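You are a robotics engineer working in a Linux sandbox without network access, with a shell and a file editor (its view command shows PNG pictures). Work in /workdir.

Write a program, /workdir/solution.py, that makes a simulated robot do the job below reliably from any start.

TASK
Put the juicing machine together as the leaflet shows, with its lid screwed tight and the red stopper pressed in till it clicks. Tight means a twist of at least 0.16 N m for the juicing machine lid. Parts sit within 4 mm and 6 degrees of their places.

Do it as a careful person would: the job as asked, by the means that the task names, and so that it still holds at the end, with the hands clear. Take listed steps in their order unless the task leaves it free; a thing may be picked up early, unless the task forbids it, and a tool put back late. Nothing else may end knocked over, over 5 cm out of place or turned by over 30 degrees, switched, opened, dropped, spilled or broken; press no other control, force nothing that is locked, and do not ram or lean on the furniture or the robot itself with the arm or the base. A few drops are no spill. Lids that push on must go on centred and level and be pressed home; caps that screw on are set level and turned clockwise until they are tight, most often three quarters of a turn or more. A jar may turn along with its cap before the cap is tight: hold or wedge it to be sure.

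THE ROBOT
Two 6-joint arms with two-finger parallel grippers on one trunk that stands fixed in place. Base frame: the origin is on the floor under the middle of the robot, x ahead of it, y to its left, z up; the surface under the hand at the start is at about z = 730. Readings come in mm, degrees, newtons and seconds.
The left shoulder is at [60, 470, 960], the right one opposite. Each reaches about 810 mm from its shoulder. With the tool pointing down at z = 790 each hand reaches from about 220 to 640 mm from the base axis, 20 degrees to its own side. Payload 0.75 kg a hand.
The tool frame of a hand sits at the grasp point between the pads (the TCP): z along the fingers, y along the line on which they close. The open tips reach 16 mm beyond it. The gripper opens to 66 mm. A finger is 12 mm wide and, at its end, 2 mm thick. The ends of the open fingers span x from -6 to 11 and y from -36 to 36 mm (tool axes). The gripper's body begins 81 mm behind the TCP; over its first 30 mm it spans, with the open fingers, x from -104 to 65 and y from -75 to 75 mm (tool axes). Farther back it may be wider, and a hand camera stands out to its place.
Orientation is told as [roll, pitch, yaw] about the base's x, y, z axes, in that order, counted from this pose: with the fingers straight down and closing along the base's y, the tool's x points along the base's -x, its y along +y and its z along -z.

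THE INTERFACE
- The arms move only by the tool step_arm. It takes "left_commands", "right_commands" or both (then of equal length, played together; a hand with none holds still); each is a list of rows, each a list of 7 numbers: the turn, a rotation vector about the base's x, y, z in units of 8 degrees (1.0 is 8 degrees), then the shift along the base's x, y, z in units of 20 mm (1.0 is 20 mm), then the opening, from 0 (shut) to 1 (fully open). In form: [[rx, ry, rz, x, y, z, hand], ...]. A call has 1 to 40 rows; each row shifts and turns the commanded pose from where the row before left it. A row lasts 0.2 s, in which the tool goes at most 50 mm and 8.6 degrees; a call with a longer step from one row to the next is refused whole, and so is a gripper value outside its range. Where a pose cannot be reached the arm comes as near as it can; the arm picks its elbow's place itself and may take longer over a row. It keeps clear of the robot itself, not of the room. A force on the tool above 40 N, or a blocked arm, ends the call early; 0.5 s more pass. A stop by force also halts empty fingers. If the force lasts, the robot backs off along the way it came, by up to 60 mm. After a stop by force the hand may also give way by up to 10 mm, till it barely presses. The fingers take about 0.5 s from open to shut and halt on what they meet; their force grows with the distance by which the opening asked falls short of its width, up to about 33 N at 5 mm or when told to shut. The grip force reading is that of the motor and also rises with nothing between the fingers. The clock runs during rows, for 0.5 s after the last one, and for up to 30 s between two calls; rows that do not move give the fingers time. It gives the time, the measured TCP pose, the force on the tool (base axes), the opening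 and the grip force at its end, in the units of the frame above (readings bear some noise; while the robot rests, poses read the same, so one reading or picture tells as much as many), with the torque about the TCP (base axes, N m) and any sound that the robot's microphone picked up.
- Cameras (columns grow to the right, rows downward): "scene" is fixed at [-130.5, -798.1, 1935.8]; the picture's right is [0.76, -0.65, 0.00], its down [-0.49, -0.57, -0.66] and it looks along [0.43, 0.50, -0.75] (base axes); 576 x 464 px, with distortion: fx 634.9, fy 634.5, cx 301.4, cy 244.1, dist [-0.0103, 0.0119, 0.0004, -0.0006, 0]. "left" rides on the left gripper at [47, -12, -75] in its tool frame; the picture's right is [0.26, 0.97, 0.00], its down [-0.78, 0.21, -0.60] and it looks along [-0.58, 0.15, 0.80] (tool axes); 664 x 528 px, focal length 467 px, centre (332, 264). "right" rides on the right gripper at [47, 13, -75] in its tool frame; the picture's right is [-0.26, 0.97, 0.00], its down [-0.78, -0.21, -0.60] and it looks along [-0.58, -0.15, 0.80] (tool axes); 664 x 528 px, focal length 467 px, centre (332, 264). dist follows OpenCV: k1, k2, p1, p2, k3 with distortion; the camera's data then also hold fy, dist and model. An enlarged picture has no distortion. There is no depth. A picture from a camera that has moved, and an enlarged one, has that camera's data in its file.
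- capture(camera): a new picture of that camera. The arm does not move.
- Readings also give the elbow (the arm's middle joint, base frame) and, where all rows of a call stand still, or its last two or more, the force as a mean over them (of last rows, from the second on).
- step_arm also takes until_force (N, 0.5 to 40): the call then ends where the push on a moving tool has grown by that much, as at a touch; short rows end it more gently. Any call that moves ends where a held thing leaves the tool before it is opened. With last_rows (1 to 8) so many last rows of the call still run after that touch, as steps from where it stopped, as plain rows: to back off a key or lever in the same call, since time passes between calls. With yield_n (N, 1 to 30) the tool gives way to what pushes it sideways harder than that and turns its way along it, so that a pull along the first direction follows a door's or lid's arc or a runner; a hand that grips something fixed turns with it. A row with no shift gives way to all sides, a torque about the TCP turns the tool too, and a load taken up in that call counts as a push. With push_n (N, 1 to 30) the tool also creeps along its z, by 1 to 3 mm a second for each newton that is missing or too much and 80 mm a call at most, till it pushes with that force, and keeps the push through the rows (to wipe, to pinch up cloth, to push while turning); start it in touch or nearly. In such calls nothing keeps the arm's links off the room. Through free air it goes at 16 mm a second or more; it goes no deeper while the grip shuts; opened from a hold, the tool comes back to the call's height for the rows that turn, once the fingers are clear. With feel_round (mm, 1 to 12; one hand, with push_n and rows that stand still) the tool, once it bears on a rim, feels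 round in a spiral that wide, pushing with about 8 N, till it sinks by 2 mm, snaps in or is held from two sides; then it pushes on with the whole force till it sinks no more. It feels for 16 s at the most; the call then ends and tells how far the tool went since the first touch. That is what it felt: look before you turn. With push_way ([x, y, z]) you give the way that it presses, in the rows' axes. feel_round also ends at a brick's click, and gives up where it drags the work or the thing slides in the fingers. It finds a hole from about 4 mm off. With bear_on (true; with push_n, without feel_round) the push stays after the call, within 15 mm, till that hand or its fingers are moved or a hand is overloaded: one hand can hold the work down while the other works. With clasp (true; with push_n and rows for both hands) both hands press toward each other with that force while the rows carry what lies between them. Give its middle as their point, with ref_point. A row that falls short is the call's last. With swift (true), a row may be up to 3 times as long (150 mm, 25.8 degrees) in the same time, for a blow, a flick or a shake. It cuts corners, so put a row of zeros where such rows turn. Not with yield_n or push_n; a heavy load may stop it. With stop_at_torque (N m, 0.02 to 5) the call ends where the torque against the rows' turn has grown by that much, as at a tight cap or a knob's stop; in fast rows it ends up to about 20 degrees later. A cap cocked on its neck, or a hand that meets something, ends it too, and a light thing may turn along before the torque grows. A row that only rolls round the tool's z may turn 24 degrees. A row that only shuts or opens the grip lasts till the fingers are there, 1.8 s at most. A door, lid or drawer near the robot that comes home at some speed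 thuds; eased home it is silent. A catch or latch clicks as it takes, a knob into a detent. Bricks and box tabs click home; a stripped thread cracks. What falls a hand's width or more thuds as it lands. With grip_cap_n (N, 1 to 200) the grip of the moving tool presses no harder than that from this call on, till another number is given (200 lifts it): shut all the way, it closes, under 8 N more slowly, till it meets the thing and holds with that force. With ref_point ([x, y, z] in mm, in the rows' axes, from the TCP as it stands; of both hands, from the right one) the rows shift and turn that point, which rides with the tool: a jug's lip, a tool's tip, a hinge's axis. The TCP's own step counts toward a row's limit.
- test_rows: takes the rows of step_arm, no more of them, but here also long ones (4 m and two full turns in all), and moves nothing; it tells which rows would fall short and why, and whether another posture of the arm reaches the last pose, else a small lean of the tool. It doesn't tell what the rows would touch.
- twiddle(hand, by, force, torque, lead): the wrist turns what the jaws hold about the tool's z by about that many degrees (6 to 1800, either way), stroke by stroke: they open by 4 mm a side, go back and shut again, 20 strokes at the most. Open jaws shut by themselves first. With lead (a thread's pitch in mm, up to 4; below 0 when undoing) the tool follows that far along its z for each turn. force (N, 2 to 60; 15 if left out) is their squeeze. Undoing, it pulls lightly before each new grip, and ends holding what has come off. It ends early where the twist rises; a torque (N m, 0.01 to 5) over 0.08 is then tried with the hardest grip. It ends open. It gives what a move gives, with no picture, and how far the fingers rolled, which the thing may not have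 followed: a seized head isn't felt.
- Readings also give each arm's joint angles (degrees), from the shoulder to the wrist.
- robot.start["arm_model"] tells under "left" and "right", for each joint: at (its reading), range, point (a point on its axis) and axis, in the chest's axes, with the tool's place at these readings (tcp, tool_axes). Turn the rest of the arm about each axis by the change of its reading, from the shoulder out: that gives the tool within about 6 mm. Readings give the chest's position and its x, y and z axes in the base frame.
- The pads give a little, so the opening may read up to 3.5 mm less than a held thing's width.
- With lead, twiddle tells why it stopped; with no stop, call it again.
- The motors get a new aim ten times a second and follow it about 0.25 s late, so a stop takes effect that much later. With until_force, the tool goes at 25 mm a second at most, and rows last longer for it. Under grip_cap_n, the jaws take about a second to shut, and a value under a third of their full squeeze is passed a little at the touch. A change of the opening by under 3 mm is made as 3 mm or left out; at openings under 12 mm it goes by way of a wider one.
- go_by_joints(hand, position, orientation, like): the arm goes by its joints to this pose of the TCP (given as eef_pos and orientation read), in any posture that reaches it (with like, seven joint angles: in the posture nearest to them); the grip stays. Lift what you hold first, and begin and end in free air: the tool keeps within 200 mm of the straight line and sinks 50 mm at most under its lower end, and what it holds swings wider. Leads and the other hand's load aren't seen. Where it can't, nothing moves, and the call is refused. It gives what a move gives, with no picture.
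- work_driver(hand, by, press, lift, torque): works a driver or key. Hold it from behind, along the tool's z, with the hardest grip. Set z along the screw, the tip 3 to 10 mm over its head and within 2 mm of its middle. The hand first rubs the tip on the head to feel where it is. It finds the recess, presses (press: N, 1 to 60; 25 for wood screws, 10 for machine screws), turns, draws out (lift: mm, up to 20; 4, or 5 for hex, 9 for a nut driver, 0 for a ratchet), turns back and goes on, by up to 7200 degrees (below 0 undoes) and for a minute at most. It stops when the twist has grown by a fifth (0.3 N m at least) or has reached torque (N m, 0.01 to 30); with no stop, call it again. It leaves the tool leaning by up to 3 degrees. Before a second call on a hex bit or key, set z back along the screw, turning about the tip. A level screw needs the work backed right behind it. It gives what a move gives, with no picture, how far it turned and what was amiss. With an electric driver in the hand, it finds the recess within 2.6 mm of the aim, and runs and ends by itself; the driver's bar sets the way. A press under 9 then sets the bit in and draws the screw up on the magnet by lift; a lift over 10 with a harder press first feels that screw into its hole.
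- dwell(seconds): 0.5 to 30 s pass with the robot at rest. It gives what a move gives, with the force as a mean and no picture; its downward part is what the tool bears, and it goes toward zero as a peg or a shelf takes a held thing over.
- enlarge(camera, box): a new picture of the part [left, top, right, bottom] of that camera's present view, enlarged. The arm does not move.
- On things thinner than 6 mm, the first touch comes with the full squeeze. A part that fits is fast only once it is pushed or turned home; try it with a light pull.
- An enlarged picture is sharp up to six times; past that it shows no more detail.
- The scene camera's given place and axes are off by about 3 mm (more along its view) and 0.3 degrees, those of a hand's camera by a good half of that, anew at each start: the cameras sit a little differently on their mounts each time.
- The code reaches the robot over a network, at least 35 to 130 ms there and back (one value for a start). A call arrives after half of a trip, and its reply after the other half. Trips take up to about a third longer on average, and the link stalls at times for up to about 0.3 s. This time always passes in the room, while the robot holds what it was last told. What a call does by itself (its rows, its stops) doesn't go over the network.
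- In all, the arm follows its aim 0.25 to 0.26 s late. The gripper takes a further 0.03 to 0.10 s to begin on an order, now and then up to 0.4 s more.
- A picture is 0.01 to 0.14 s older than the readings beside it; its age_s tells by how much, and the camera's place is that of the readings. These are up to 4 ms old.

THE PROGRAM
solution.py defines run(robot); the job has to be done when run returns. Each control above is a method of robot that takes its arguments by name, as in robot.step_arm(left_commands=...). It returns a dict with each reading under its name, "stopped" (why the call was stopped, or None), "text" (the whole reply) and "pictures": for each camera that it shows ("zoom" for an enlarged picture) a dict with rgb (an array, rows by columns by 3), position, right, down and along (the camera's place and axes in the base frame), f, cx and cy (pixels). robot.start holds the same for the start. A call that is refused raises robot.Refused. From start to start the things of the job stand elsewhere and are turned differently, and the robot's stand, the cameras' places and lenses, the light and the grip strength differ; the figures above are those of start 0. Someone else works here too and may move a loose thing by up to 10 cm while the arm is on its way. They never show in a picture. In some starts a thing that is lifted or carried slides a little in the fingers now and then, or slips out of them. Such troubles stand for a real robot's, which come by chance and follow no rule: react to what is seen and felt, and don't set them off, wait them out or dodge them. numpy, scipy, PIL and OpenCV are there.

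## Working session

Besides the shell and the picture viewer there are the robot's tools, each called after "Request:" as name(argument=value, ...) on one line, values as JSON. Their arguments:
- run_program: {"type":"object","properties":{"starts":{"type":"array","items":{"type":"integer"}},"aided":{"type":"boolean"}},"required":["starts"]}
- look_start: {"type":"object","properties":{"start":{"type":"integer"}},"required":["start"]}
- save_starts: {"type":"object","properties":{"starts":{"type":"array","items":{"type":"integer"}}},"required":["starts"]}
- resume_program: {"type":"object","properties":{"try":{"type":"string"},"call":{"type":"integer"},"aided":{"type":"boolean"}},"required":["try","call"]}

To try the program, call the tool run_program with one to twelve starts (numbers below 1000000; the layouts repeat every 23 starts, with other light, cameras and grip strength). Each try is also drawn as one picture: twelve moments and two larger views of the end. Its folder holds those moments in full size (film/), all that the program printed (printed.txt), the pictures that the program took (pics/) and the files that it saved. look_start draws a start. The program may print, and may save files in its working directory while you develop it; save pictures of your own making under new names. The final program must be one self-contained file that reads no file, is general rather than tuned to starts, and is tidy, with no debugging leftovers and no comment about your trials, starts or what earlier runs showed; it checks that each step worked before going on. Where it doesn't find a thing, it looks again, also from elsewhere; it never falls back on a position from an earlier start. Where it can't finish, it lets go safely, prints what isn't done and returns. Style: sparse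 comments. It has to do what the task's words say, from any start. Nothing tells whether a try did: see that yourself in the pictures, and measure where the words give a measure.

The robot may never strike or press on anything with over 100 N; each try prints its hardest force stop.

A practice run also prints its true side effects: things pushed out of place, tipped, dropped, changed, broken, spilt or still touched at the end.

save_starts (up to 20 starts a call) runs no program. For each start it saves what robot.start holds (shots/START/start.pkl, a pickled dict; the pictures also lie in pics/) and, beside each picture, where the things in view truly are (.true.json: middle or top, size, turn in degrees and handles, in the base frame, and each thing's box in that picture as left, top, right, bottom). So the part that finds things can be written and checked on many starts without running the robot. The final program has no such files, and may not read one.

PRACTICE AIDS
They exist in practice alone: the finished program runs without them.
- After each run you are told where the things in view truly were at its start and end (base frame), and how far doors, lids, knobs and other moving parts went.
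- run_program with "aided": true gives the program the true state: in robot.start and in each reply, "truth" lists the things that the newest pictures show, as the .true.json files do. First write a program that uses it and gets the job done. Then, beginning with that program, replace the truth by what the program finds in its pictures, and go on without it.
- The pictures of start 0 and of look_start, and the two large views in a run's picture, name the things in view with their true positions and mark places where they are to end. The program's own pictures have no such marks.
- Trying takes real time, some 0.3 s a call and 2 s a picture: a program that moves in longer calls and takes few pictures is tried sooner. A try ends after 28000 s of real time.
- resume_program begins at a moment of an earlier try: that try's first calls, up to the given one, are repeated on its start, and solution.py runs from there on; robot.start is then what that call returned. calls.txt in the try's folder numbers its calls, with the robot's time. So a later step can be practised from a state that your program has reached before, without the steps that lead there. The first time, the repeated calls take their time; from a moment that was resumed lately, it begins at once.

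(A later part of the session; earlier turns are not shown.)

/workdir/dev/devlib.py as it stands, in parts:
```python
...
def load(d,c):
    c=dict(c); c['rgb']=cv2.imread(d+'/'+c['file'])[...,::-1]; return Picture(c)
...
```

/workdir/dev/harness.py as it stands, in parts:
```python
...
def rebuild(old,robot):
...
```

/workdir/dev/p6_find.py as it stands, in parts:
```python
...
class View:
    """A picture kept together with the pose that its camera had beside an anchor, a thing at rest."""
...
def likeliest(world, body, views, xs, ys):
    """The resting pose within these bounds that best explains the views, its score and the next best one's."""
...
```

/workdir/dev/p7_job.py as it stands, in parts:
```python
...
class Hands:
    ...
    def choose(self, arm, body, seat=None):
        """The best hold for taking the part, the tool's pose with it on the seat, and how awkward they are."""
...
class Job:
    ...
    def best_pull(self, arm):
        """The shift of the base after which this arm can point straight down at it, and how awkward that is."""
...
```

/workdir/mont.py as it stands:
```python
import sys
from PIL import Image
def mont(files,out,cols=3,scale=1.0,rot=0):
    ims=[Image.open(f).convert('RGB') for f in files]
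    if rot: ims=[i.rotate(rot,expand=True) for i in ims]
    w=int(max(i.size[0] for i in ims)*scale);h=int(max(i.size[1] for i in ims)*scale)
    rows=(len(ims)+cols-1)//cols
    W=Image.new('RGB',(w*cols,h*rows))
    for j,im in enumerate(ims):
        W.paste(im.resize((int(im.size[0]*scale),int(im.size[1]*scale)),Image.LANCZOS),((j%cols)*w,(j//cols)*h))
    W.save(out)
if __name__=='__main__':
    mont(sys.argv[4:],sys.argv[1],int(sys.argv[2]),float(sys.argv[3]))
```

```bash
cd /workdir; sed -n 380,620p dev/p7_job.py; cat dev/harness.py dev/sol_full.py dev/S.sh dev/L.sh dev/dryall.sh
```

```text
        back = unit((arm.shoulder - lid.place) * (1, 1, 0))
        upright = frame(carry(lid.pose, (0, 0, 56)), about("z", bearing(-back)) @ DOWN_POSE)
        hold, entry = inverse(lid.pose) @ upright, arm.joints(upright)[5] - arm.offsets[5]
        self.eyes.watch(world.other(arm), lid, lid.pose, [upright @ spun(angle) for angle in (0, 90, 180, 270)])
        self.approach(arm, lid, hold, FULL_GAP, back, 52)
        for force in (24, 24, 200, 200):
            self.roll_to(arm, -150)
            mover.reach(arm, frame(carry(lid.pose, hold[:3, 3]), about("z", bearing(-arm.pose[:3, 0])) @ DOWN_POSE))
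            mover.jaws(arm, 0, grip_cap_n=force)
            mover.strain(arm, arm.pose, -3 * UP)
            start = arm.joints(arm.read)[5]
            tight = self.wind(arm)
            turned += arm.joints(arm.read)[5] - start
            mover.relax(arm)
            mover.jaws(arm, FULL_GAP, grip_cap_n=200)
            if tight:
                break
        self.roll_to(arm, entry)
        mover.straight(arm, shifted(arm.pose, back * 70), 50)
        if not tight:
            raise Failure("the lid does not get tight")
        return turned


# ---------------------------------------------------------------- the job

class Job:
    def __init__(self, robot):
        self.world = World(robot)
        self.mover = Mover(self.world)
        self.eyes = Eyes(self.world, self.mover)
        self.hands = Hands(self.world, self.mover, self.eyes)
        self.things, self.arms, self.base = self.world.things, self.world.arms, self.world.things["base"]
        self.seats = {name: Seat(self.things[below], frame(point), *heights)
                      for name, (below, point, *heights) in SEATS.items()}
        self.trays = [self.things[name + " tray"] for name in self.arms]
        self.owner = {name: arm for arm in self.arms.values() for name in SIDES[arm.name]}
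        self.main, self.todo = None, list(SEATS)

    def gaps(self, steps, bodies):
        """How near the base's plate comes to these bodies after each of the steps."""
        tree = cKDTree(np.concatenate([carry(body.pose, body.shape.skin(SKIN_STEP))[:, :2] for body in bodies]))
        plate = carry(self.base.pose, self.base.shape.solids[0].skin(10.0))
        return tree.query((plate[plate[:, 2] < TABLE + 3] + steps[..., None, :])[..., :2], distance_upper_bound=30)[0].min(-1)

    def best_pull(self, arm):
        """The shift of the base after which this arm can point straight down at it, and how awkward that is."""
        steps = np.arange(0, 300, 5)[:, None] * np.array([unit((-1, slant, 0)) for slant in np.arange(-0.6, 0.61, 0.05)])[:, None]
        gaps = np.minimum.accumulate(self.gaps(steps, self.trays)[:, 1:], axis=1)
        steps = steps[:, :-1]
        places = self.base.place + steps
        near, far = (np.linalg.norm((places - each.shoulder)[..., :2], axis=2) for each in (arm, self.world.other(arm)))
        excess = [(16 - gaps) / 2, (near - 525) / 6, (far - 595) / 12, (375 - places[..., 0]) / 8]
        cost = (np.maximum(excess, 0) ** 2).sum(0) + (steps[..., 1] / 60) ** 2
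        return steps.reshape(-1, 3)[cost.argmin()], cost.min()

    def make_room(self):
        """Moves loose parts out of the base's way, and the seal to the arm that will stand over the machine."""
        self.main = min(self.arms.values(), key=lambda arm: self.best_pull(arm)[1] + 1.5 * arm.side)
        self.owner["seal"] = self.main
        seal = self.things["seal"]
        if seal.place[1] * self.main.side < -60:
            self.eyes.inspect(self.world.other(self.main), seal)
            self.move(seal, self.world.other(self.main), (270, 0))
        way = np.linspace(0, 1.1, 30)[:, None] * self.best_pull(self.main)[0]
        for name, arm in self.owner.items():
            if self.gaps(way, [self.things[name]]).min() < 16 or self.things[name].place[1] * arm.side < 0:
                self.eyes.inspect(arm, self.things[name])
                self.move(self.things[name], arm)

    def move(self, body, arm, wanted=None):
        """Moves a loose part to a better place on the table."""
        hold, _, cost = self.hands.choose(arm, body)
        if not np.isfinite(cost):
            raise Failure(f"no way to hold the {body.name}")
        self.eyes.park(self.world.other(arm))
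        self.hands.pick(arm, body, hold)
        self.hands.set_aside(arm, wanted)

    def pull_base(self):
        """Draws the base nearer by its collar, since the hands cannot point down where it stands."""
        world, mover, base, grip, arm = self.world, self.mover, self.base, GRIPS["base"], self.main
        other = world.other(arm)
        holds = spun(180) @ grip.poses
        space = Space(world, arm, [base, other], grip.gap)
        ends = [pose @ holds for pose in (base.pose, shifted(base.pose, self.best_pull(arm)[0]))]
        best = (2 * grip.cost + sum(space.cost(poses, shifted(poses, UP * 40)) for poses in ends)).argmin()
        hold = holds[best]
        self.eyes.view(other, np.array([(base.place[0] + 330) / 2, base.place[1], TABLE + 100]), 90, (32, 45), base,
                       [poses[best] for poses in ends])
        self.hands.approach(arm, base, hold, grip.gap, UP, 26)
        mover.jaws(arm, 0)
        height, drag, stalls = arm.place[2], 10.0, 0
        for _ in range(30):
            step = self.best_pull(arm)[0]
            if norm(step) < 6:
                break
            step = unit(step) * min(norm(step), 22)
            # The waist is weak, so a base that sticks is rocked along the arm's own line.
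            step = step + (stalls > 0) * (-1) ** stalls * 14 * unit((arm.shoulder - arm.place) * (1, 1, 0))
            steer = np.clip(-bearing(base.pose[:3, 0]), -4, 4)
            before = arm.place
            aim = frame(np.r_[(before + step)[:2], height], about("z", steer) @ (base.pose @ hold)[:3, :3])
            mover.strain(arm, aim, drag * unit(step) + 8 * UP)
            moved = (arm.place - before) * (1, 1, 0)
            stalls = stalls + 1 if moved @ step < 0.25 * norm(step) ** 2 else 0
            drag = np.clip(norm(arm.force[:2]), 8, 25)
            base.local = shifted(base.pose, moved)
            world.loosen(base, np.r_[3, 3, 0, 0, 0, 2 * DEG])
            world.look("scene", base.place + UP * 60, 400)
            world.look(other.name)
        mover.relax(arm)
        mover.jaws(arm, grip.gap)
        mover.straight(arm, shifted(arm.pose, UP * 50))
        world.loosen(base, np.r_[2, 2, 0, 0, 0, 1 * DEG])
        self.eyes.examine(base, [other])

    def bring(self, body):
        """Takes the part from where it is to its seat."""
        hands, seat, arm = self.hands, self.seats[body.name], self.owner[body.name]
        for moves in range(3):
            if body.parent is None:
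                self.eyes.inspect(arm, body)
            hold, planned, cost = hands.choose(arm, body, seat)
            if cost < AWKWARD * (1 + 3 * moves):
                break
            self.move(body, arm)
        else:
            raise Failure(f"no way to bring the {body.name} to its place")
        busy = [shifted(planned, UP * height) for height in (seat.gates[-1], seat.floor, seat.top + HOVER)]
        busy += [shifted(body.pose @ hold, UP * height) for height in (0, 70)]
        self.eyes.watch(self.world.other(arm), body, shifted(seat.pose, UP * seat.gates[-1]), busy)
        hands.pick(arm, body, hold)
        hands.lower(arm, seat, planned)
        hands.release(arm)
        self.world.attach(body, self.base)

    def locate(self, body, drop):
        """Finds the part on the machine, where it may have sunk by as much as this."""
        world, seat = self.world, self.seats[body.name]
        self.eyes.doubt(seat.below)
        start = body.pose
        for pose, doubt in ((shifted(start, -UP * drop), spread(1.5, 2)), (start, spread(3, 4))):
            world.put(body, pose, doubt, self.base)
            if self.eyes.examine(body, self.arms.values()) > 0.3:
                return
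        body.parent, body.local = None, start
        raise Failure(f"cannot see the {body.name} on the machine")

    def seated(self, body):
        aside, height, tilt = self.seats[body.name].offset(body)
        return body.parent is self.base and aside < 3.5 and height < 2.5 and tilt < max(2.5, 120 / body.shape.size)

    def tighten(self, lid):
        turned = self.hands.screw(self.main, lid)
        self.world.loosen(self.things["bowl"], np.r_[1, 1, 0, 0, 0, 3 * DEG])
        self.locate(lid, min(turned / LID_TURN, 1) * LID_TRAVEL)
        if self.seats["lid"].offset(lid)[1] > 2 - LID_TRAVEL:
            raise Failure("the lid is not screwed down")

    def install(self, body):
        """Does whatever is still missing for the part to sit in its place."""
        name, seat = body.name, self.seats[body.name]
        aside, height, _ = seat.offset(body)
        if not (self.seated(body) or name in PRESSES and aside < 4 and height < seat.engaged):
            self.world.heard = ""
            self.bring(body)
            self.locate(body, 0 if name in PRESSES else seat.offset(body)[1])
        if name in PRESSES and not (self.world.clicked() and self.seated(body)):
            self.hands.press(body, seat)
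            self.locate(body, seat.offset(body)[1])
        if not self.seated(body):
            raise Failure(f"the {name} is not seated")
        if name == "lid":
            self.tighten(body)

    def recover(self):
        """Frees the hands after a step that went wrong."""
        for arm in self.arms.values():
            if arm.opening == 0:
                self.mover.relax(arm)
            if self.hands.holding(arm):
                self.hands.set_aside(arm)
            elif arm.load:
                self.dropped(arm)
            elif arm.opening == 0:
                self.mover.jaws(arm, min(arm.gap + 20, FULL_GAP), grip_cap_n=200)
                self.mover.straight(arm, shifted(arm.pose, UP * 40), 50)

    def dropped(self, arm):
        """The load is out of the fingers: it is either in its seat or somewhere below the hand."""
        body = arm.load
        aside, height, _ = self.seats[body.name].offset(body)
        self.hands.release(arm)
        if aside < 15:
            self.locate(body, height)
        else:
            spot = body.place * (1, 1, 0)
            self.eyes.assume(body, frame(spot + UP * floor_under(self.world, spot[None])) @ resting(body))

    def persist(self, step, *arguments):
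        for _ in range(ATTEMPTS):
            try:
                self.recover()
                return step(*arguments)
            except (Failure, self.world.robot.Refused) as failure:
                print(f"setback: {failure}")
        raise Failure(f"gave up after {ATTEMPTS} attempts")

    def assemble(self):
        self.persist(self.eyes.survey)
        self.persist(self.make_room)
        self.persist(self.pull_base)
        while self.todo:
            self.persist(self.install, self.things[self.todo[0]])
            self.todo.pop(0)

    def stand_back(self):
        for arm in self.arms.values():
            self.eyes.park(arm)


def run(robot):
    job = Job(robot)
    for step in (job.assemble, lambda: job.persist(job.stand_back)):
        try:
            step()
        except Failure as failure:
            print(failure)
    print("not done: " + ", ".join(job.todo) if job.todo else "the juicing machine is put together")
"""dev only: wraps the robot, logs calls, truth and pictures"""
import sys; sys.path.insert(0,'/workdir/dev')
import devlib,traceback,json
from devlib import *
class Spy:
    def __init__(s,robot):
        s.robot=robot; s.start=robot.start; s.Refused=robot.Refused; s.calls=[]; s.truth={}; s.t=0; s.take(robot.start); s.last={}; s.n0=0
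    def take(s,r):
        s.fresh={NAMES[t['name']]:t for t in r.get('truth',[]) if t['name'] in NAMES}; s.truth.update(s.fresh); s.t=r.get('time',s.t)
    def __getattr__(s,k):
        def f(**a):
            r=getattr(s.robot,k)(**a); s.take(r)
            if 'left_eef_pos' in r: s.last={q:v for q,v in r.items() if q not in('pictures','truth')}
            s.calls.append((k,a,{q:v for q,v in r.items() if q not in('pictures','truth','arm_model')}))
            s.pics=r.get('pictures')
            extra=[l for l in r['text'].split('\n') if not l.startswith(('left_','right_','left joints','right joints','chest','time','stops so far','stopped in'))] if k not in('capture','enlarge') else []
            if r.get('stopped') or extra: P('   !!',k,r.get('stopped'),extra)
            return r
        return f
LOG=None; SPY=None
def P(*a): print('%4.0f #%d'%(SPY.t,SPY.n0+len(SPY.calls)),*a,file=LOG,flush=True)
def wrap(cls,name,before=None,after=None):
    if not hasattr(cls,name): return
    f=getattr(cls,name)
    def g(s,*a,**k):
        if before: before(s,*a,**k)
        r=f(s,*a,**k)
        if after: after(s,r,*a,**k)
        return r
    setattr(cls,name,g)
def true_off(n):
    T=SPY.truth
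    if n not in T or 'base' not in T: return ''
    t=T[n]; B=true_pose(T['base']); c=carry(inverse(B),t['centre'])
    return 'true%s in base %s z %s tilt %s yaw %.0f'%('' if n in SPY.fresh else '(old)',c[:2].round(1),np.array(t['foot_top_z'])-730,t['tilt'],wrapped(t['yaw']-T['base']['yaw']))
def instrument():
    def look_after(w,found,name,*a,**k):
        P('    look',name,' '.join('%s%s%.0f'%(b.name[:5].replace(' ',''),'?' if b.vague else ':',100*v) for b,v in found.items()) or 'NONE')
        if SAVE:
            pic=w.picture; e,_=w.edges(pic,w.known()); cv2.imwrite('o%04d.jpg'%(SPY.n0+len(SPY.calls)),draw(pic,e) if len(e.points) else pic.rgb[...,::-1])
    wrap(World,'look',after=look_after)
    def reach_after(m,r,arm,pose,within=1,point=None,*a,**k):
        t=twist_between(arm.pose,pose); P('   reach',arm.name,t[:3].round(1),(t[3:]/DEG).round(1))
    wrap(Mover,'reach',after=reach_after)
    def nudge_after(m,r,arm,pose,point,*a,**k):
        if k.get('touching'): t=twist_between(arm.pose,pose); P('   nudge',arm.name,'z %.1f'%(arm.place[2]-730),t[:3].round(1),(t[3:]/DEG).round(1),arm.force)
    wrap(Mover,'nudge',after=nudge_after)
    wrap(Mover,'jaws',after=lambda m,r,arm,gap,**k:P('   jaws',gap,'->',arm.gap,r[arm.name+'_grasp_force']))
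    def exam_after(e,r,body,*a,**k):
        j=JOB; p=inverse(j.base.pose)@body.pose; arm=body.parent if isinstance(body.parent,Arm) else None
        s='%.2f in base %s'%(r,carry(p,body.shape.middle)[:2].round(1))+' z %.1f'%p[2,3]
        if body.name in j.seats and j.seats[body.name].offset(body)[0]<60: s+=' off %.1f z %.1f tilt %.1f'%j.seats[body.name].offset(body)
        P('  held' if arm else '  free',body.name,s,*(('F',arm.force) if arm else ()),'|',true_off(body.name))
    wrap(Eyes,'examine',after=exam_after)
    wrap(Hands,'choose',after=lambda j,r,arm,body,*a,**k:P(' choose',body.name,'cost %.1f'%r[2],'z at pick',(body.pose@r[0])[:3,2],*(('put',r[1][:3,2],r[1][:3,3].round()) if r[1] is not None else ())))
    def strain_after(m,r,arm,pose,force,*a,**k):
        if force[2]<0: P('   strain',force[2],'z %.1f'%(arm.place[2]-730),twist_between(arm.pose,pose)[:2].round(1),arm.force)
    wrap(Mover,'strain',after=strain_after)
    wrap(Mover,'roll',after=lambda m,r,arm,*a,**k:P('   roll',a,'j6 %.0f'%arm.joints(arm.read)[5],'z %.1f'%(arm.place[2]-730),r[arm.name+'_ft_torque'][2],arm.force))
    wrap(Job,'best_pull',after=lambda j,r,*a:P('  pull',r[0].round(),'%.1f'%r[1],'base',j.base.place.round(1),'%.1f'%bearing(j.base.pose[:,0]),'true',true_pose(SPY.truth['base'])[:2,3].round() if 'base' in SPY.truth else '',SPY.truth.get('base',{}).get('yaw',-90)+90,[a.force for a in j.arms.values()]))
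    for cls,ns in ((Job,('pull_base','make_room','move','install','dropped','locate','stand_back')),(Eyes,('survey','inspect','watch','scan')),(Hands,('approach','pick','lower','release','press','screw','set_aside'))):
        for n in ns: wrap(cls,n,before=lambda j,*a,n=n,**k:P(('' if n in('survey','pull_base','install') else ' ')+n.upper(),*[getattr(x,'name',x) for x in a if isinstance(x,(str,Body,Arm,Exception))]))
    def inst_after(j,r,body):
        T(body.name); checkpoint(j,body.name)
    wrap(Job,'install',after=inst_after); wrap(Job,'pull_base',after=lambda j,r:checkpoint(j,'pull'))
    def say(*a):
        e=sys.exc_info()[1]; tb=traceback.extract_tb(e.__traceback__) if e else []
        P('SAY',*a,' < '.join('%s:%d'%(t.name,t.lineno) for t in tb[::-1] if 'harness' not in t.filename))
    devlib.print=say
def full(robot,resume=None):
    job=begin(robot,resume)
    def go():
        if resume is None: return job.assemble() or job.persist(job.stand_back)
        while job.todo: job.persist(job.install,job.things[job.todo[0]]); job.todo.pop(0)
        job.persist(job.stand_back)
    guarded(go,job)
def checkpoint(job,tag):
    w=job.world; keep=w.robot,job.mover.robot,w.lenses,getattr(w,'picture',None); w.robot=job.mover.robot=w.picture=None
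    pickle.dump((SPY.n0+len(SPY.calls),job),open('ck_%s.pkl'%tag,'wb')); w.robot,job.mover.robot,w.lenses,w.picture=keep
    P('CHECKPOINT',tag)
SAVE=True
def begin(robot,resume=None):
    global LOG,SPY,JOB
    LOG=open('log.txt','w'); SPY=Spy(robot); instrument()
    if 'pictures' in robot.start and robot.start['time']==0: JOB=Job(SPY); return JOB
    SPY.n0,old=pickle.load(open(resume,'rb')); JOB=rebuild(old,SPY)
    return JOB
def rebuild(old,robot):
    w=old.world; w.robot=robot
    for n,b in w.things.items(): b.shape=SHAPES['tray' if 'tray' in n else n]
    keep=devlib.World; devlib.World=lambda r:w
    job=Job(robot); devlib.World=keep
    if not hasattr(w,'heard'): w.heard=''
    job.main=w.arms['right']
    for k in ('todo','main','owner'):
        if hasattr(old,k): setattr(job,k,getattr(old,k))
    return job
def finish():
    pickle.dump(SPY.calls,open('calls.pkl','wb')); import resource; P('cpu %.0f mem %d'%(time.process_time(),resource.getrusage(0).ru_maxrss/1000))
def T(*names): P('  TRUTH',*['%s: %s;'%(n,true_off(n)) for n in names])
def guarded(f,job=None):
    try: f()
    except Exception as e:
        tb=traceback.extract_tb(e.__traceback__); P('EXC',type(e).__name__,e,' < '.join('%s:%d'%(t.name,t.lineno) for t in tb[::-1] if 'harness' not in t.filename)); print(type(e).__name__,e)
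    if job: checkpoint(job,'end')
    finish()
import sys; sys.path.insert(0,'/workdir/dev')
from harness import *
def run(robot):
    full(robot)
#!/bin/bash
# S.sh run : steps' times and setbacks for each start
for d in /workdir/runs/$1_start*; do echo "== $(basename $d) $(tail -1 $d/log.txt | cut -d' ' -f3-)"
grep -E "INSTALL|PULL_BASE|STAND_BACK" $d/log.txt | awk '{printf "%s:%s ", substr($NF,1,5), $1}'; echo
grep -E "SAY|EXC|!!" $d/log.txt | grep -v "heard: snap" | sed 's/  */ /g;s/setback: //;s/; the commanded.*//;s/ < persist.*//;s/step_arm //' | cut -c1-${3:-150} | head -${2:-4}; done
#!/bin/bash
# L.sh run_start [from pattern] [lines] : log without looks
sed -n "/${2:-SURVEY}/,\$p" /workdir/runs/$1/log.txt | grep -v -E "${4:- look |CHECKPOINT|jaws|WATCH|APPROACH|INSPECT|PICK|harness.py|r=f\(s|\^\^}" | sed 's/  */ /g;s/array//g;s/\[ /[/g' | cut -c1-190 | head -${3:-80}
#!/bin/bash
cd /workdir; export OMP_NUM_THREADS=1 OPENBLAS_NUM_THREADS=1
echo ${@:-$(seq 0 22)} | tr ' ' '\n' | xargs -P2 -I{} sh -c 'python3 dev/dry.py {} 2>&1 | tail -3' | cut -c1-300 | sort -n
```

```bash
cd /workdir; dev/L.sh 039_start5 "INSTALL lid" 130 " look |CHECKPOINT|jaws|WATCH|APPROACH|INSPECT|PICK|reach|nudge" | cut -c1-170
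```

```text
1292 #1228 INSTALL lid
1298 #1232 choose lid cost 0.2 z at pick [-0.18 0.1 -0.98] put [0.03 -0.21 -0.98] [375. 42. 1023.]
1308 #1237 free lid 0.59 in base [50.8 453.5] z 6.6 | true in base [51. 454.3] z [5. 86.] tilt 0 yaw -2
1313 #1243 free lid 0.60 in base [50.8 453.6] z 6.6 | true in base [51. 454.3] z [5. 86.] tilt 0 yaw -2
1322 #1252 held lid 0.65 in base [51.2 454.4] z 34.7 F [-0.2 0.4 -4. ] | true in base [51. 455.3] z [33. 114.] tilt 0 yaw -2
1322 #1252 LOWER left
1334 #1257 held lid 0.62 in base [6.2 2.9] z 257.5 off 6.0 z 38.4 tilt 3.4 F [-5.3 5.8 -4.8] | true in base [8.4 3.2] z [251. 343.] tilt 4 yaw 129
1340 #1264 held lid 0.66 in base [0.8 0.5] z 231.3 off 0.9 z 12.1 tilt 0.4 F [4.7 -6.2 0.4] | true in base [2.5 0.8] z [230. 312.] tilt 0 yaw 129
1348 #1273 held lid 0.65 in base [-0.3 -0.1] z 219.4 off 0.2 z 0.2 tilt 0.4 F [4.2 -5.6 0. ] | true in base [1.6 -0.3] z [219. 300.] tilt 0 yaw 128
1348 #1273 RELEASE left
1352 #1275 LOCATE lid
1352 #1278 free lid 0.67 in base [-0.3 -0.2] z 219.3 off 0.1 z 0.0 tilt 0.3 | true in base [1.6 -0.3] z [219. 300.] tilt 0 yaw 128
1352 #1278 SCREW left lid
1356 #1282 free lid 0.58 in base [-0.4 -0.6] z 219.4 off 0.5 z 0.0 tilt 0.3 | true in base [1.6 -0.3] z [219. 300.] tilt 0 yaw 128
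1361 #1287 free lid 0.59 in base [-0.3 -0.6] z 219.4 off 0.5 z 0.0 tilt 0.3 | true in base [1.6 -0.3] z [219. 300.] tilt 0 yaw 128
1369 #1290 roll (np.float64(-7.916879774139888), 19, 0) j6 -151 z 276.9 0.02 [-4.3 6.8 -2.5]
1377 #1296 strain -3.0 z 278.1 [-0.5 0.2] [2.8 -4.1 10.1]
1386 #1298 roll (6, 40) j6 88 z 272.1 0.07 [-0.7 2.9 0.2]
1389 #1299 !! step_arm stopped in row 9 (left hand): the torque grew by the amount asked; the commanded pose is now the measured one []
1389 #1299 roll (6, 11) j6 134 z 270.5 -0.19 [0.1 0.2 1.5]
1390 #1300 roll (2, 1) j6 135 z 270.5 0.07 [0. -0.9 0.9]
1391 #1301 roll (2, 1) j6 135 z 270.5 0.34 [0.5 -0.7 1.8]
1392 #1302 roll (2, 1) j6 137 z 270.5 0.29 [-0.3 -0.3 1.3]
1393 #1303 roll (2, 1) j6 139 z 270.4 0.34 [2.4 -4.4 4.9]
1394 #1304 roll (2, 1) j6 141 z 270.5 0.28 [-4.2 4.1 0.4]
1395 #1305 roll (2, 1) j6 141 z 270.5 0.61 [0.4 -1. 0. ]
1403 #1308 roll (np.float64(-7.770883505289224), 18, 0) j6 0 z 273.5 -0.01 [-5.4 7.3 -2.7]
1406 #1309 LOCATE lid
1406 #1312 free lid 0.55 in base [0. -0.8] z 215.1 off 0.3 z -4.3 tilt 0.5 | true in base [2.6 -0.2] z [214. 295.] tilt 0 yaw -159
1406 #1312 TRUTH lid: true in base [2.6 -0.2] z [214. 295.] tilt 0 yaw -159;
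1406 #1312 INSTALL hopper
1410 #1315 choose hopper cost 0.1 z at pick [0.33 -0.58 -0.74] put [0.43 -0.51 -0.74] [340. 80. 1052.]
1417 #1320 free hopper 0.72 in base [240.1 282.1] z 6.5 | true in base [240.4 284.1] z [5. 49.] tilt 0 yaw -2
1422 #1325 free hopper 0.71 in base [240.1 282.1] z 6.6 | true in base [240.4 284.1] z [5. 49.] tilt 0 yaw -2
1428 #1330 held hopper 0.68 in base [242. 281.7] z 35.3 F [3.9 0.9 -3.3] | true in base [242.4 284.2] z [33. 79.] tilt 1 yaw -1
1428 #1330 LOWER left
1434 #1334 held hopper 0.75 in base [5.2 -2.1] z 323.1 off 5.9 z 43.1 tilt 1.9 F [3.4 -4.2 1.1] | true in base [7.7 -0.9] z [320. 368.] tilt 2 yaw 9
1437 #1338 held hopper 0.74 in base [0.1 -0.4] z 303.8 off 0.8 z 23.9 tilt 0.3 F [2.3 -4.8 0.3] | true in base [2.6 -0.2] z [303. 347.] tilt 0 yaw 10
1448 #1351 held hopper 0.74 in base [-0.6 -0.8] z 280.4 off 0.4 z 0.6 tilt 1.7 F [0.6 -2.4 1.2] | true in base [2.6 -0.2] z [278. 326.] tilt 2 yaw 9
1448 #1351 RELEASE left
1452 #1353 LOCATE hopper
1452 #1356 free hopper 0.81 in base [-0.1 -1. ] z 279.5 off 0.0 z -0.4 tilt 0.3 | true in base [2.6 -0.2] z [279. 323.] tilt 0 yaw 9
1452 #1356 TRUTH hopper: true in base [2.6 -0.2] z [279. 323.] tilt 0 yaw 9;
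1452 #1356 INSTALL pusher
1458 #1360 choose pusher cost 1.1 z at pick [-0. -0.59 -0.81] put [0.11 -0.57 -0.81] [374. 45. 1059.]
1468 #1365 free pusher 0.66 in base [13. 311.5] z 6.1 | true in base [12.8 312.3] z [5. 95.] tilt 0 yaw -2
1471 #1369 free pusher 0.81 in base [13.1 311.5] z 6.1 | true in base [12.8 312.3] z [5. 95.] tilt 0 yaw -2
1477 #1374 held pusher 0.67 in base [11.4 312.3] z 34.1 F [0.1 0.4 -3.1] | true in base [10.8 313.1] z [33. 124.] tilt 1 yaw -2
1477 #1374 LOWER left
1484 #1378 held pusher 0.63 in base [5.7 -2.3] z 340.9 off 5.5 z 93.4 tilt 1.1 F [1.3 0.2 1.4] | true in base [7.7 -1.8] z [340. 431.] tilt 2 yaw 9
1491 #1386 held pusher 0.60 in base [0.7 -1.8] z 306.1 off 1.4 z 58.7 tilt 0.5 F [1.9 -2.6 -0.2] | true in base [2.7 -1.2] z [306. 396.] tilt 0 yaw 9
1514 #1410 held pusher 0.48 in base [-0.2 0. ] z 247.4 off 0.9 z -0.0 tilt 0.3 F [3.5 -4.2 -1. ] | true in base [2.5 0.8] z [247. 337.] tilt 0 yaw 10
1514 #1410 RELEASE left
1519 #1412 LOCATE pusher
1519 #1415 free pusher 0.57 in base [-0.2 -0. ] z 247.3 off 1.1 z -0.0 tilt 0.3 | true in base [2.5 0.8] z [247. 337.] tilt 0 yaw 10
1519 #1415 TRUTH pusher: true in base [2.5 0.8] z [247. 337.] tilt 0 yaw 10;
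1519 #1415 INSTALL stopper
1523 #1418 choose stopper cost 5.0 z at pick [-0.24 0.05 -0.97] put [0.96 -0.12 -0.26] [267. -11. 908.]
1536 #1424 free stopper 0.62 in base [-56.8 -225.7] z 11.2 | true in base [-53.8 -225.7] z [0. 22.] tilt 90 yaw -97
1539 #1428 free stopper 0.60 in base [-56.7 -225.7] z 11.2 | true in base [-53.8 -225.7] z [0. 22.] tilt 90 yaw -97
1544 #1433 held stopper 0.58 in base [-59. -226.6] z 38.9 F [0.7 -0.5 -2.2] | true in base [-55.8 -225.8] z [28. 50.] tilt 90 yaw 53
1544 #1433 LOWER right
1550 #1437 held stopper 0.74 in base [-87.3 -56.2] z 186.8 off 5.9 z 36.0 tilt 2.5 F [0.2 -2.3 0.5] | true in base [-85.7 -55.5] z [188. 220.] tilt 2 yaw -91
1554 #1442 held stopper 0.62 in base [-92.6 -59.5] z 170.9 off 0.8 z 20.2 tilt 0.3 F [0.2 -4.1 0.7] | true in base [-90.5 -59.8] z [172. 204.] tilt 1 yaw -93
1566 #1456 held stopper 0.60 in base [-92.5 -57.8] z 153.1 off 1.1 z 2.3 tilt 2.2 F [-1.3 0.7 2.9] | true in base [-90.6 -57.8] z [153. 185.] tilt 1 yaw -92
1566 #1456 RELEASE right
1570 #1458 LOCATE stopper
1570 #1461 free stopper 0.71 in base [-92.8 -59. ] z 153.3 off 0.1 z 2.6 tilt 2.2 | true in base [-90.5 -58.8] z [153. 185.] tilt 0 yaw -88
1570 #1461 PRESS stopper
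1579 #1468 free stopper 0.58 in base [-93. -58.6] z 153.5 off 0.6 z 2.9 tilt 4.1 | true in base [-90.5 -58.8] z [153. 185.] tilt 0 yaw -88
1585 #1472 strain -3.0 z 202.1 [0.3 0.5] [0.6 -0.5 8.4]
1586 #1473 strain -4.5 z 201.8 [0.2 0.9] [-1.1 0.4 12.2]
1587 #1474 !! step_arm None ['heard: snap']
1587 #1474 strain -6.0 z 200.9 [0.1 0.8] [-0.5 2. 18.4]
1591 #1476 LOCATE stopper
1591 #1479 free stopper 0.68 in base [-92.1 -59.2] z 152.3 off 1.2 z 1.7 tilt 4.1 | true in base [-90.5 -59.8] z [152. 184.] tilt 0 yaw -88
1591 #1479 TRUTH stopper: true in base [-90.5 -59.8] z [152. 184.] tilt 0 yaw -88;
1591 #1479 STAND_BACK
1600 #1481 cpu 164 mem 633
```

```bash
cd /workdir; grep -n -B14 -A12 "left the\|leaves\|slip\|!!" runs/039_start17/log.txt | sed 's/  */ /g' | cut -c1-210 | head -50; cat dev/devlib.py | head -60
```

```text
238- 283 #229 look left base:41 cage:52 strai:45 auger:56 lid:56 hoppe:68 left:32 right:62 bowl:37
239- 283 #230 look scene bowl:32 lid:52 left:43
240- 283 #230 free bowl 0.37 in base [107.3 414.8] z 6.3 | true in base [108.8 416. ] z [ 5. 90.] tilt 0 yaw 15
241- 285 #231 jaws 24 -> 23.7 0.0
242- 288 #234 reach left [-1. 0.5 3.1] [ 0.1 -0.4 -0.1]
243- 288 #235 look left bowl:36 cage:53 lid:58 hoppe:73 left:31 right:64
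244- 288 #236 look scene bowl:31 lid:48 left:46
245- 288 #236 free bowl 0.36 in base [107.3 414.7] z 6.2 | true in base [108.8 416. ] z [ 5. 90.] tilt 0 yaw 15
246- 294 #240 reach left [-0.3 -0. -0.7] [-0.3 0.2 -0.2]
247- 295 #241 jaws 0 -> 3.6 26.0
248- 297 #243 look left lid:58 left:20 bowl:34
249- 297 #244 look scene bowl:29 lid:50 left:46
250- 297 #244 held bowl 0.34 in base [104.2 417.4] z 27.6 F [ 1.3 0.7 -4.8] | true in base [104.9 419.1] z [ 23. 117.] tilt 3 yaw 21
251- 297 #244 LOWER left
252: 300 #245 !! step_arm stopped in row 5 (left hand): the held thing left the tool; the commanded pose is now the measured one []
253: 300 #245 SAY setback: the left arm was stopped in row 5 (left hand): the held thing left the tool; the commanded pose is now the measured one check:215 < travel:210 < lower:279 < bring:513 < install:546 < 
254- 301 #246 DROPPED left
255- 301 #246 RELEASE left
256- 302 #247 jaws 24 -> 24.1 0.1
257- 304 #248 INSTALL bowl
258- 304 #248 INSPECT left bowl
259- 305 #249 jaws 66.0 -> 65.5 0.1
260- 309 #251 look left auger:30 lid:58 hoppe:86 left:59 bowl?0
261- 309 #252 look left auger:32 lid:59 hoppe:88 left:59 bowl?0
262- 311 #254 look left auger:39 lid:59 hoppe:83 left:57 bowl?0
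263- 311 #255 look left auger:41 lid:58 hoppe:83 left:57 bowl?0
264- 311 #255 SCAN left
265- 314 #257 look left base:70 auger:46 lid:56 hoppe:86 pushe:53 left:72 right:42 bowl?0
"""loads the parts of the solution into one namespace for offline work"""
import glob,os,pickle,sys,time
HERE=os.path.dirname(os.path.abspath(__file__))
for _f in sorted(glob.glob(HERE+'/p[0-9]_*.py')): exec(compile(open(_f).read(),_f,'exec'),globals())
cv2.setNumThreads(1)
np.set_printoptions(precision=2,suppress=True,linewidth=170)
NAMES={'juicing machine base':'base','pulp cup':'cup','juice beaker':'beaker','froth sieve':'sieve','juicing bowl':'bowl','shaft seal':'seal','wiper cage':'cage','strainer basket':'strainer','juicing auger':'auger','feed hopper':'hopper','food pusher':'pusher','juicing machine lid':'lid','spout stopper':'stopper','juicing machine fittings tray':'trayR','juicing machine parts tray':'trayL'}
OFFS={'base':(37.5,0,0),'bowl':(18.7,0,0)}
def true_pose(t):
    n=NAMES[t['name']]; R=about('z',t['yaw']+90)
    z=t['foot_top_z'][0]
    if z==735: z=TRAY
    return frame(np.array([*t['centre'][:2],z])+R@OFFS.get(n,(0,0,0)),R)
def shape_of(n): return SHAPES['tray' if n.startswith('tray') else n]
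def read_pose(r,h): return frame(r[h+'_eef_pos'],Rotation.from_euler('xyz',r[h+'_orientation'],degrees=True).as_matrix()@DOWN_POSE)
def load(d,c):
    c=dict(c); c['rgb']=cv2.imread(d+'/'+c['file'])[...,::-1]; return Picture(c)
def draw(pic,E,sup=None,s=1,gamma=.7):
    im=(255*(pic.rgb[...,::-1]/255.)**gamma).astype(np.uint8); im=cv2.resize(im,None,fx=s,fy=s,interpolation=cv2.INTER_CUBIC)
    for i,u in enumerate(E.pixels):
        q=1 if sup is None else min(1,sup[i]*2)
        cv2.circle(im,tuple(np.round(((u+.5)*s-.5)*16).astype(int)),12,(0,int(255*q),255 if q<.6 else 0),-1,cv2.LINE_AA,4)
    return im
def tile(ims,cols,f='/tmp/a.png',s=1):
    h=max(i.shape[0] for i in ims); w=max(i.shape[1] for i in ims); rows=(len(ims)+cols-1)//cols
    W=np.zeros((h*rows,w*cols,3),np.uint8)
    for j,i in enumerate(ims): W[j//cols*h:j//cols*h+i.shape[0],j%cols*w:j%cols*w+i.shape[1]]=i
    cv2.imwrite(f,cv2.resize(W,None,fx=s,fy=s,interpolation=cv2.INTER_AREA))
```

```bash
cd /workdir; ls runs/039_start17 | head -5; python3 mont.py /tmp/a.png 3 0.75 runs/039_start17/o0235.jpg runs/039_start17/o0243.jpg runs/039_start17/o0244.jpg runs/039_start17/o0251.jpg runs/039_start17/o0254.jpg runs/039_start17/o0257.jpg; grep -h -A3 "jaws 0" runs/039_start*/log.txt | grep -B3 "held bowl" | grep -E "jaws|held" | sed 's/  */ /g' | cut -c1-170; grep -h "choose bowl" runs/039_start*/log.txt
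```

```text
calls.pkl
calls.txt
ck_beaker.pkl
ck_cup.pkl
ck_end.pkl
 286 #228 jaws 0 -> 2.8 32.8
 288 #231 held bowl 0.47 in base [200.7 430.3] z 30.0 F [ 0.5 -0.1 -4.6] | true in base [201. 432.2] z [ 26. 118.] tilt 2 yaw 6
 295 #241 jaws 0 -> 3.6 26.0
 297 #244 held bowl 0.34 in base [104.2 417.4] z 27.6 F [ 1.3 0.7 -4.8] | true in base [104.9 419.1] z [ 23. 117.] tilt 3 yaw 21
 392 #304 jaws 0 -> 3.6 27.1
 394 #307 held bowl 0.39 in base [214.5 436.7] z 26.5 F [ 0.6 -0.3 -5.2] | true in base [213.5 438.6] z [ 25. 115.] tilt 2 yaw -6
 262 #211  choose bowl cost 0.2 z at pick [ 0.01 -0.02 -1.  ] put [ 0.01 -0.02 -1.  ] [330.  16. 950.]
 274 #224  choose bowl cost 0.2 z at pick [ 0.02 -0.21 -0.98] put [-0.03 -0.21 -0.98] [301. -28. 949.]
 372 #288  choose bowl cost 0.0 z at pick [ 0.03 -0.   -1.  ] put [ 0.03 -0.   -1.  ] [311.  45. 950.]
```

View /tmp/a.png

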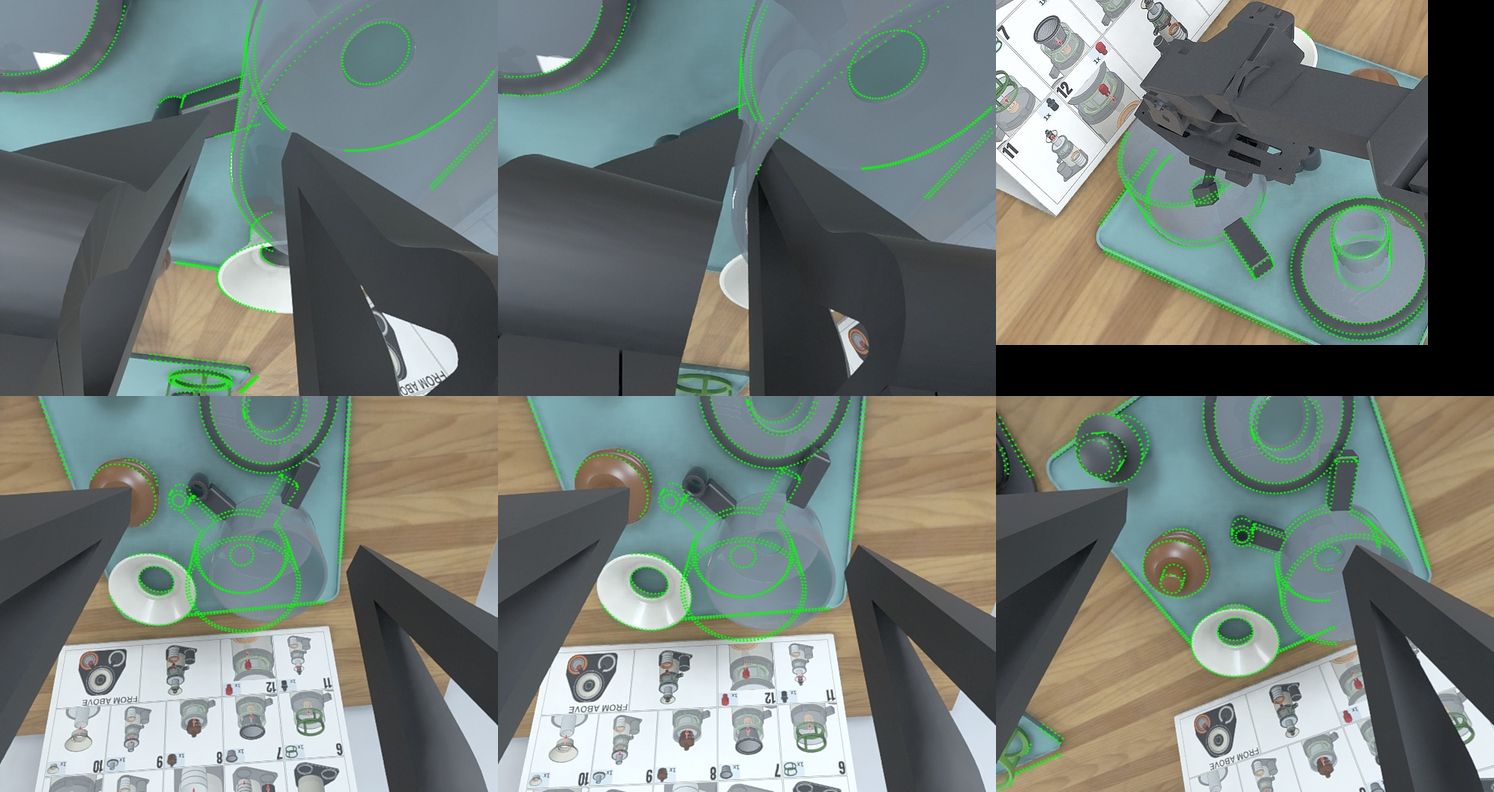

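```bash
cd /workdir; tail -qn1 runs/039_start*/log.txt; cat dev/dry.py | head -70; cat dev/d2.py; ls shots | head -30 | tr '\n' ' '; ls runs/039_start17/pics | head -5; du -sh runs; df -h /workdir | tail -1
```

```text
1872 #2069 cpu 208 mem 594
 386 #323 cpu 84 mem 588
 378 #288 cpu 70 mem 635
 384 #320 cpu 85 mem 597
 311 #227 cpu 73 mem 595
1600 #1481 cpu 164 mem 633
"""kinematic dry run with true poses: python3 dev/dry.py starts..."""
import sys; sys.path.insert(0,'/workdir/dev')
import devlib,json,traceback
from devlib import *
VERB='-v' in sys.argv
class Fake:
    class Refused(Exception): pass
    def __init__(s,start):
        s.start=start; s.pose={h:read_pose(start,h) for h in('left','right')}; s.gap={'left':66,'right':66}; s.t=0; s.free=False; s.width=0; s.turned=0; s.read=dict(s.pose)
    def step_arm(s,**k):
        h='left' if 'left_commands' in k else 'right'; rows=np.array(k[h+'_commands']); r={'stopped':None}
        assert len(rows)<=40
        for row in rows:
            if norm(row[3:6])*20>50 or norm(row[:3])*8>8.6: raise s.Refused('long row %s'%row)
            s.pose[h]=twisted(s.pose[h],np.r_[row[3:6]*20,row[:3]*8*DEG])
            arm=JOB.arms[h]; q=arm.joints(s.pose[h]); band=np.array([0.1,0.3+0.001*norm(arm.chain(q)[4][:2,3]-arm.shoulder[:2]),0.25,0.18,0.2,0.1])*(not s.free)
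            s.read[h]=arm.chain(np.clip(arm.joints(s.read[h]),q-band,q+band))[5]
        s.t+=0.2*len(rows)+.6; s.gap[h]=max(rows[-1,6]*66,s.width if rows[-1,6]==0 else 0)
        for a in s.pose:
            r[a+'_eef_pos']=s.read[a][:3,3]; r[a+'_orientation']=Rotation.from_matrix(s.read[a][:3,:3]@DOWN_POSE).as_euler('xyz',degrees=True)
            r[a+'_finger_gap']=s.gap[a]; r[a+'_force']=[0,0,0]; r[a+'_ft_torque']=[0,0,0]
        return r
def truth(n):
    T={}
    for f in glob.glob('/workdir/shots/%d/pics/*.true.json'%n):
        d=json.load(open(f))
        for t in (d['things'] if isinstance(d,dict) else d):
            if t['name'] in NAMES: T[NAMES[t['name']]]=t
    return T
import devlib
World.look=lambda w,name,*a:{b:1.0 for b in w.known()}
def survey(e):
    w=e.world
    for arm in w.arms.values(): e.mover.travel(arm, viewpoint(arm, np.array([520, 0, 745]), -45 * arm.side, 42, 520))
    for n,b in w.things.items():
        k={'left tray':'trayL','right tray':'trayR'}.get(n,n)
        if k not in T: OUT.append('no '+n) if 'tray' not in n else 0; p=frame((500,330*(1 if k in('trayL',)+SIDES['left'] else -1)+(0 if 'tray' in n else 300),TABLE))
        else: p=true_pose(T[k])
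        if n=='stopper' and k in T: p=frame(p[:3,3],about('z',T[k]['yaw']+180))@resting(b)
        b.local=p
    for arm in w.arms.values():
        for x, y, heading, dip in ((520, 230, -45, 65), (520, 330, 0, 72), (300, 300, -25, 82)):
            e.mover.travel(arm, viewpoint(arm, np.array([x, y * arm.side, 745]), heading * arm.side, dip, 410))
Eyes.survey=survey
Eyes.inspect=lambda e,arm,body:e.view(arm,carry(body.pose,body.shape.middle),max(body.shape.size,50),(62,50,74),body)
_st=Mover.strain
def strain(m,arm,pose,force,rows=4):
    R.free=True; r=_st(m,arm,pose if force[2]>=0 else arm.pose,np.zeros(3),rows); R.free=False; return r
Mover.strain=strain
_pick=Hands.pick
def pick(h,arm,body,hold): R.width=GRIPS[body.name].width; _pick(h,arm,body,hold)
Hands.pick=pick
def sink(h,arm,seat,planned,floor,aside=0): h.mover.straight(arm,h.goal(arm,seat,planned,max(floor,0)))
Hands.sink=sink
def locate(j,body,drop):
    j.world.put(body,shifted(j.seats[body.name].pose,-UP*5*(body.name=='lid' and R.turned>0)),np.zeros(6),j.base)
Job.locate=locate
_roll=Mover.roll
def roll(m,arm,step,count,*a,**k):
    if step>0 and not a: count=max(min(count,int((270-R.turned)/step)),0); R.turned+=step*count
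    r=_roll(m,arm,step,count,*a,**k)
    if R.turned>=265 and not a: r['stopped']='torque'; r[arm.name+'_ft_torque']=[0,0,1]
    return r
Mover.roll=roll
_ch=Hands.choose
def choose(h,arm,body,seat=None):
    r=_ch(h,arm,body,seat)
    if (r[2]>16 and seat) or VERB: OUT.append('%s %s%s %.0f'%(arm.name[0],body.name,'' if seat else '(aside)',r[2])+(' @%d,%d'%tuple(body.place[:2]) if r[2]>16 else ''))
    return r
Hands.choose=choose
import sys; sys.path.insert(0,'/workdir/dev')
from harness import *
import devlib
run,picn,cam,name=sys.argv[1:5]
n,old=pickle.load(open('/workdir/runs/%s/ck_end.pkl'%run,'rb')); job=rebuild(old,None)
w=job.world; body=w.things[name]
f=glob.glob('/workdir/runs/%s/pics/%s_*.png'%(run,picn))[0]
c=json.load(open(f[:-4]+'.json')); c['file']=os.path.basename(f); pic=load(os.path.dirname(f),c); pic.camera=w.cameras[cam]
old_settle=devlib.settle
ims=[]
def spy(picture,edges,motion,start,prior,*a,**k):
    r=old_settle(picture,edges,motion,start,prior,*a,**k); print(len(edges.points),'sup %.2f merit %.1f'%(r[2].mean(),r[3]),r[0])
    import copy; e=copy.copy(edges); e.pixels=edges.pixels+motion@r[0]; m=e.pixels.mean(0).astype(int)
    im=draw(picture,e,r[2],2); im=cv2.copyMakeBorder(im,200,200,200,200,0); ims.append(im[2*m[1]:2*m[1]+400,2*m[0]:2*m[0]+400])
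    return r
devlib.settle=spy
print(w.fit(pic,[body])); tile(ims[:8],4,s=.8)
0 1 10 11 12 13 14 15 16 17 18 19 2 20 21 22 3 4 5 6 7 8 9 000_left.json
000_left.png
000_right.json
000_right.png
000_scene.json
3.5G	runs
/dev/vda        252G  5.0G   77G   7% /
```

```bash
cd /workdir; cat > /tmp/m.py <<'E'
import sys,resource; sys.path.insert(0,'/workdir/dev')
from harness import *
def M(t): print(t,resource.getrusage(0).ru_maxrss//1000,'%.1f'%time.process_time())
M('import')
n,old=pickle.load(open('/workdir/runs/039_start17/ck_sieve.pkl','rb')); job=rebuild(old,None); w=job.world; M('load')
f=sorted(glob.glob('/workdir/runs/039_start17/pics/*_left.png'))[3]
c=json.load(open(f[:-4]+'.json')); c['file']=os.path.basename(f); pic=load(os.path.dirname(f),c); pic.camera=w.cameras['left']; M('pic')
job.hands.choose(w.arms['left'],w.things['bowl'],job.seats['bowl']); M('choose')
job.hands.choose(w.arms['right'],w.things['stopper'],job.seats['stopper']); M('choose')
v=View(w,pic,w.things['left tray']); M('view')
likeliest(w,w.things['lid'],[v],(200,730),(30,620)); M('lid')
likeliest(w,w.things['stopper'],[v],(200,730),(30,620)); M('stopper')
likeliest(w,w.things['base'],[v],(450,660),(-110,140)); M('base')
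job.best_pull(w.arms['left']); M('pull')
E
python3 /tmp/m.py
```

```text
import 90 0.9
load 104 1.0
pic 130 1.0
choose 147 1.3
choose 166 1.6
view 166 1.6
lid 175 1.7
stopper 179 1.9
base 179 2.0
pull 489 3.3
```

```bash
cd /workdir; grep -n -B3 -A4 "!!" runs/039_start16/log.txt | sed 's/  */ /g' | cut -c1-420 | head -24; python3 - <<'E'
import pickle,numpy as np
c=pickle.load(open('/workdir/runs/039_start16/calls.pkl','rb'))
for i,(k,a,r) in enumerate(c):
    if 'stretch' in r.get('text',''):
        print(i,list(a),[len(v) for v in a.values() if hasattr(v,'__len__')],[q for q in r if 'left' not in q and 'right' not in q]); print(r['right_joint angles'],r['left_joint angles'])
        print(c[i+1][0],[len(v) for v in c[i+1][1].values() if hasattr(v,'__len__')])
E
for n in beake bowl; do echo $n; grep -h " look " runs/039_start*/log.txt | grep -o "\(left\|right\|scene\) .*$n:[0-9]*" | awk -v n=$n '{split($NF,a,":"); h[$1" "int(a[2]/5)*5]++} END{for(k in h) print k":"h[k]}' | sort -k1,1 -k2,2n | tr '\n' ' '; echo; done
```

```text
134- 196 #140 look scene beake:29 cup:61 sieve:77 cage:61 strai:65 right:59
135- 196 #140 held cup 0.75 in base [ 144.1 -371.2] z 33.4 F [ 0.5 -0.6 -3.1] | true in base [ 148.5 -371. ] z [ 31. 127.] tilt 1 yaw 5
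136- 196 #140 LOWER right
137: 204 #141 !! step_arm None ['right hand out of reach, approached as far as the arm can: row 23 (row 23: the arm is stretched; short by 18.0 mm and 3.0 degrees)']
138- 204 #142 look right base:55 right:68 cup:89
139- 204 #143 look left base:49 beake:45 cup:93 sieve:61 cage:40 strai:53 right:58
140- 204 #144 look scene base:55 beake:34 cup:67 sieve:68 cage:48 strai:69 right:50
141- 204 #144 held cup 0.93 in base [ 17.6 -39.1] z 212.3 F [-1.7 -2.4 -0.6] | true in base [ 20.5 -40. ] z [203. 314.] tilt 12 yaw -60
142: 210 #145 !! step_arm stopped in row 22 (right hand): the force on the tool passed its limit at 45 N (the readings are from after the stop); the commanded pose is now the measured one []
143- 210 #145 SAY setback: the right arm was stopped in row 22 (right hand): the force on the tool passed its limit at 45 N (the readings are from after the stop); the commanded pose is now the measured one check:215 < reach:195 < lower:289 < bring:513 < install:546 < persist:584
144- 211 #146 SET_ASIDE right
145- 220 #148 reach right [-0.5 0.5 -0.9] [ 0.1 -0.4 0.1]
146- 221 #149 nudge right z 97.7 [1.1 0.1 0.9] [-0.4 0. 0.2] [0.7 1.2 0. ]
140 ['right_commands'] [37] ['stopped', 'text', 'time', 'chest position', 'chest axes']
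[57.4, 49.5, 0.0, 15.4, -0.6, 112.7, 106.5] [49.5, -29.1, 0.0, 140.0, 10.2, 53.6, -29.1]
capture [5]
beake
left 15:5 left 20:17 left 25:26 left 30:14 left 35:17 left 40:24 left 45:12 left 50:7 left 55:8 left 60:1 left 65:1 left 70:1 left 75:2 left 80:1 right 5:1 right 10:5 right 20:12 right 25:52 right 30:53 right 35:17 right 40:18 right 45:14 right 50:16 right 55:10 right 60:4 right 70:2 scene 5:1 scene 10:4 scene 15:12 scene 20:34 scene 25:30 scene 30:27 scene 35:12 scene 40:4 scene 45:3 scene 50:8 scene 55:12 scene 60:3 scene 65:1 
bowl
left 0:3 left 15:5 left 20:36 left 25:18 left 30:61 left 35:56 left 40:50 left 45:85 left 50:32 left 55:26 left 60:11 left 75:1 right 15:1 right 20:3 right 25:4 right 30:11 right 35:25 right 40:211 right 45:24 right 50:61 right 55:3 right 60:2 right 75:1 scene 5:1 scene 10:1 scene 15:4 scene 20:8 scene 25:5 scene 30:24 scene 35:196 scene 40:20 scene 45:26 scene 50:69 scene 55:4 scene 60:1 scene 65:2 
```

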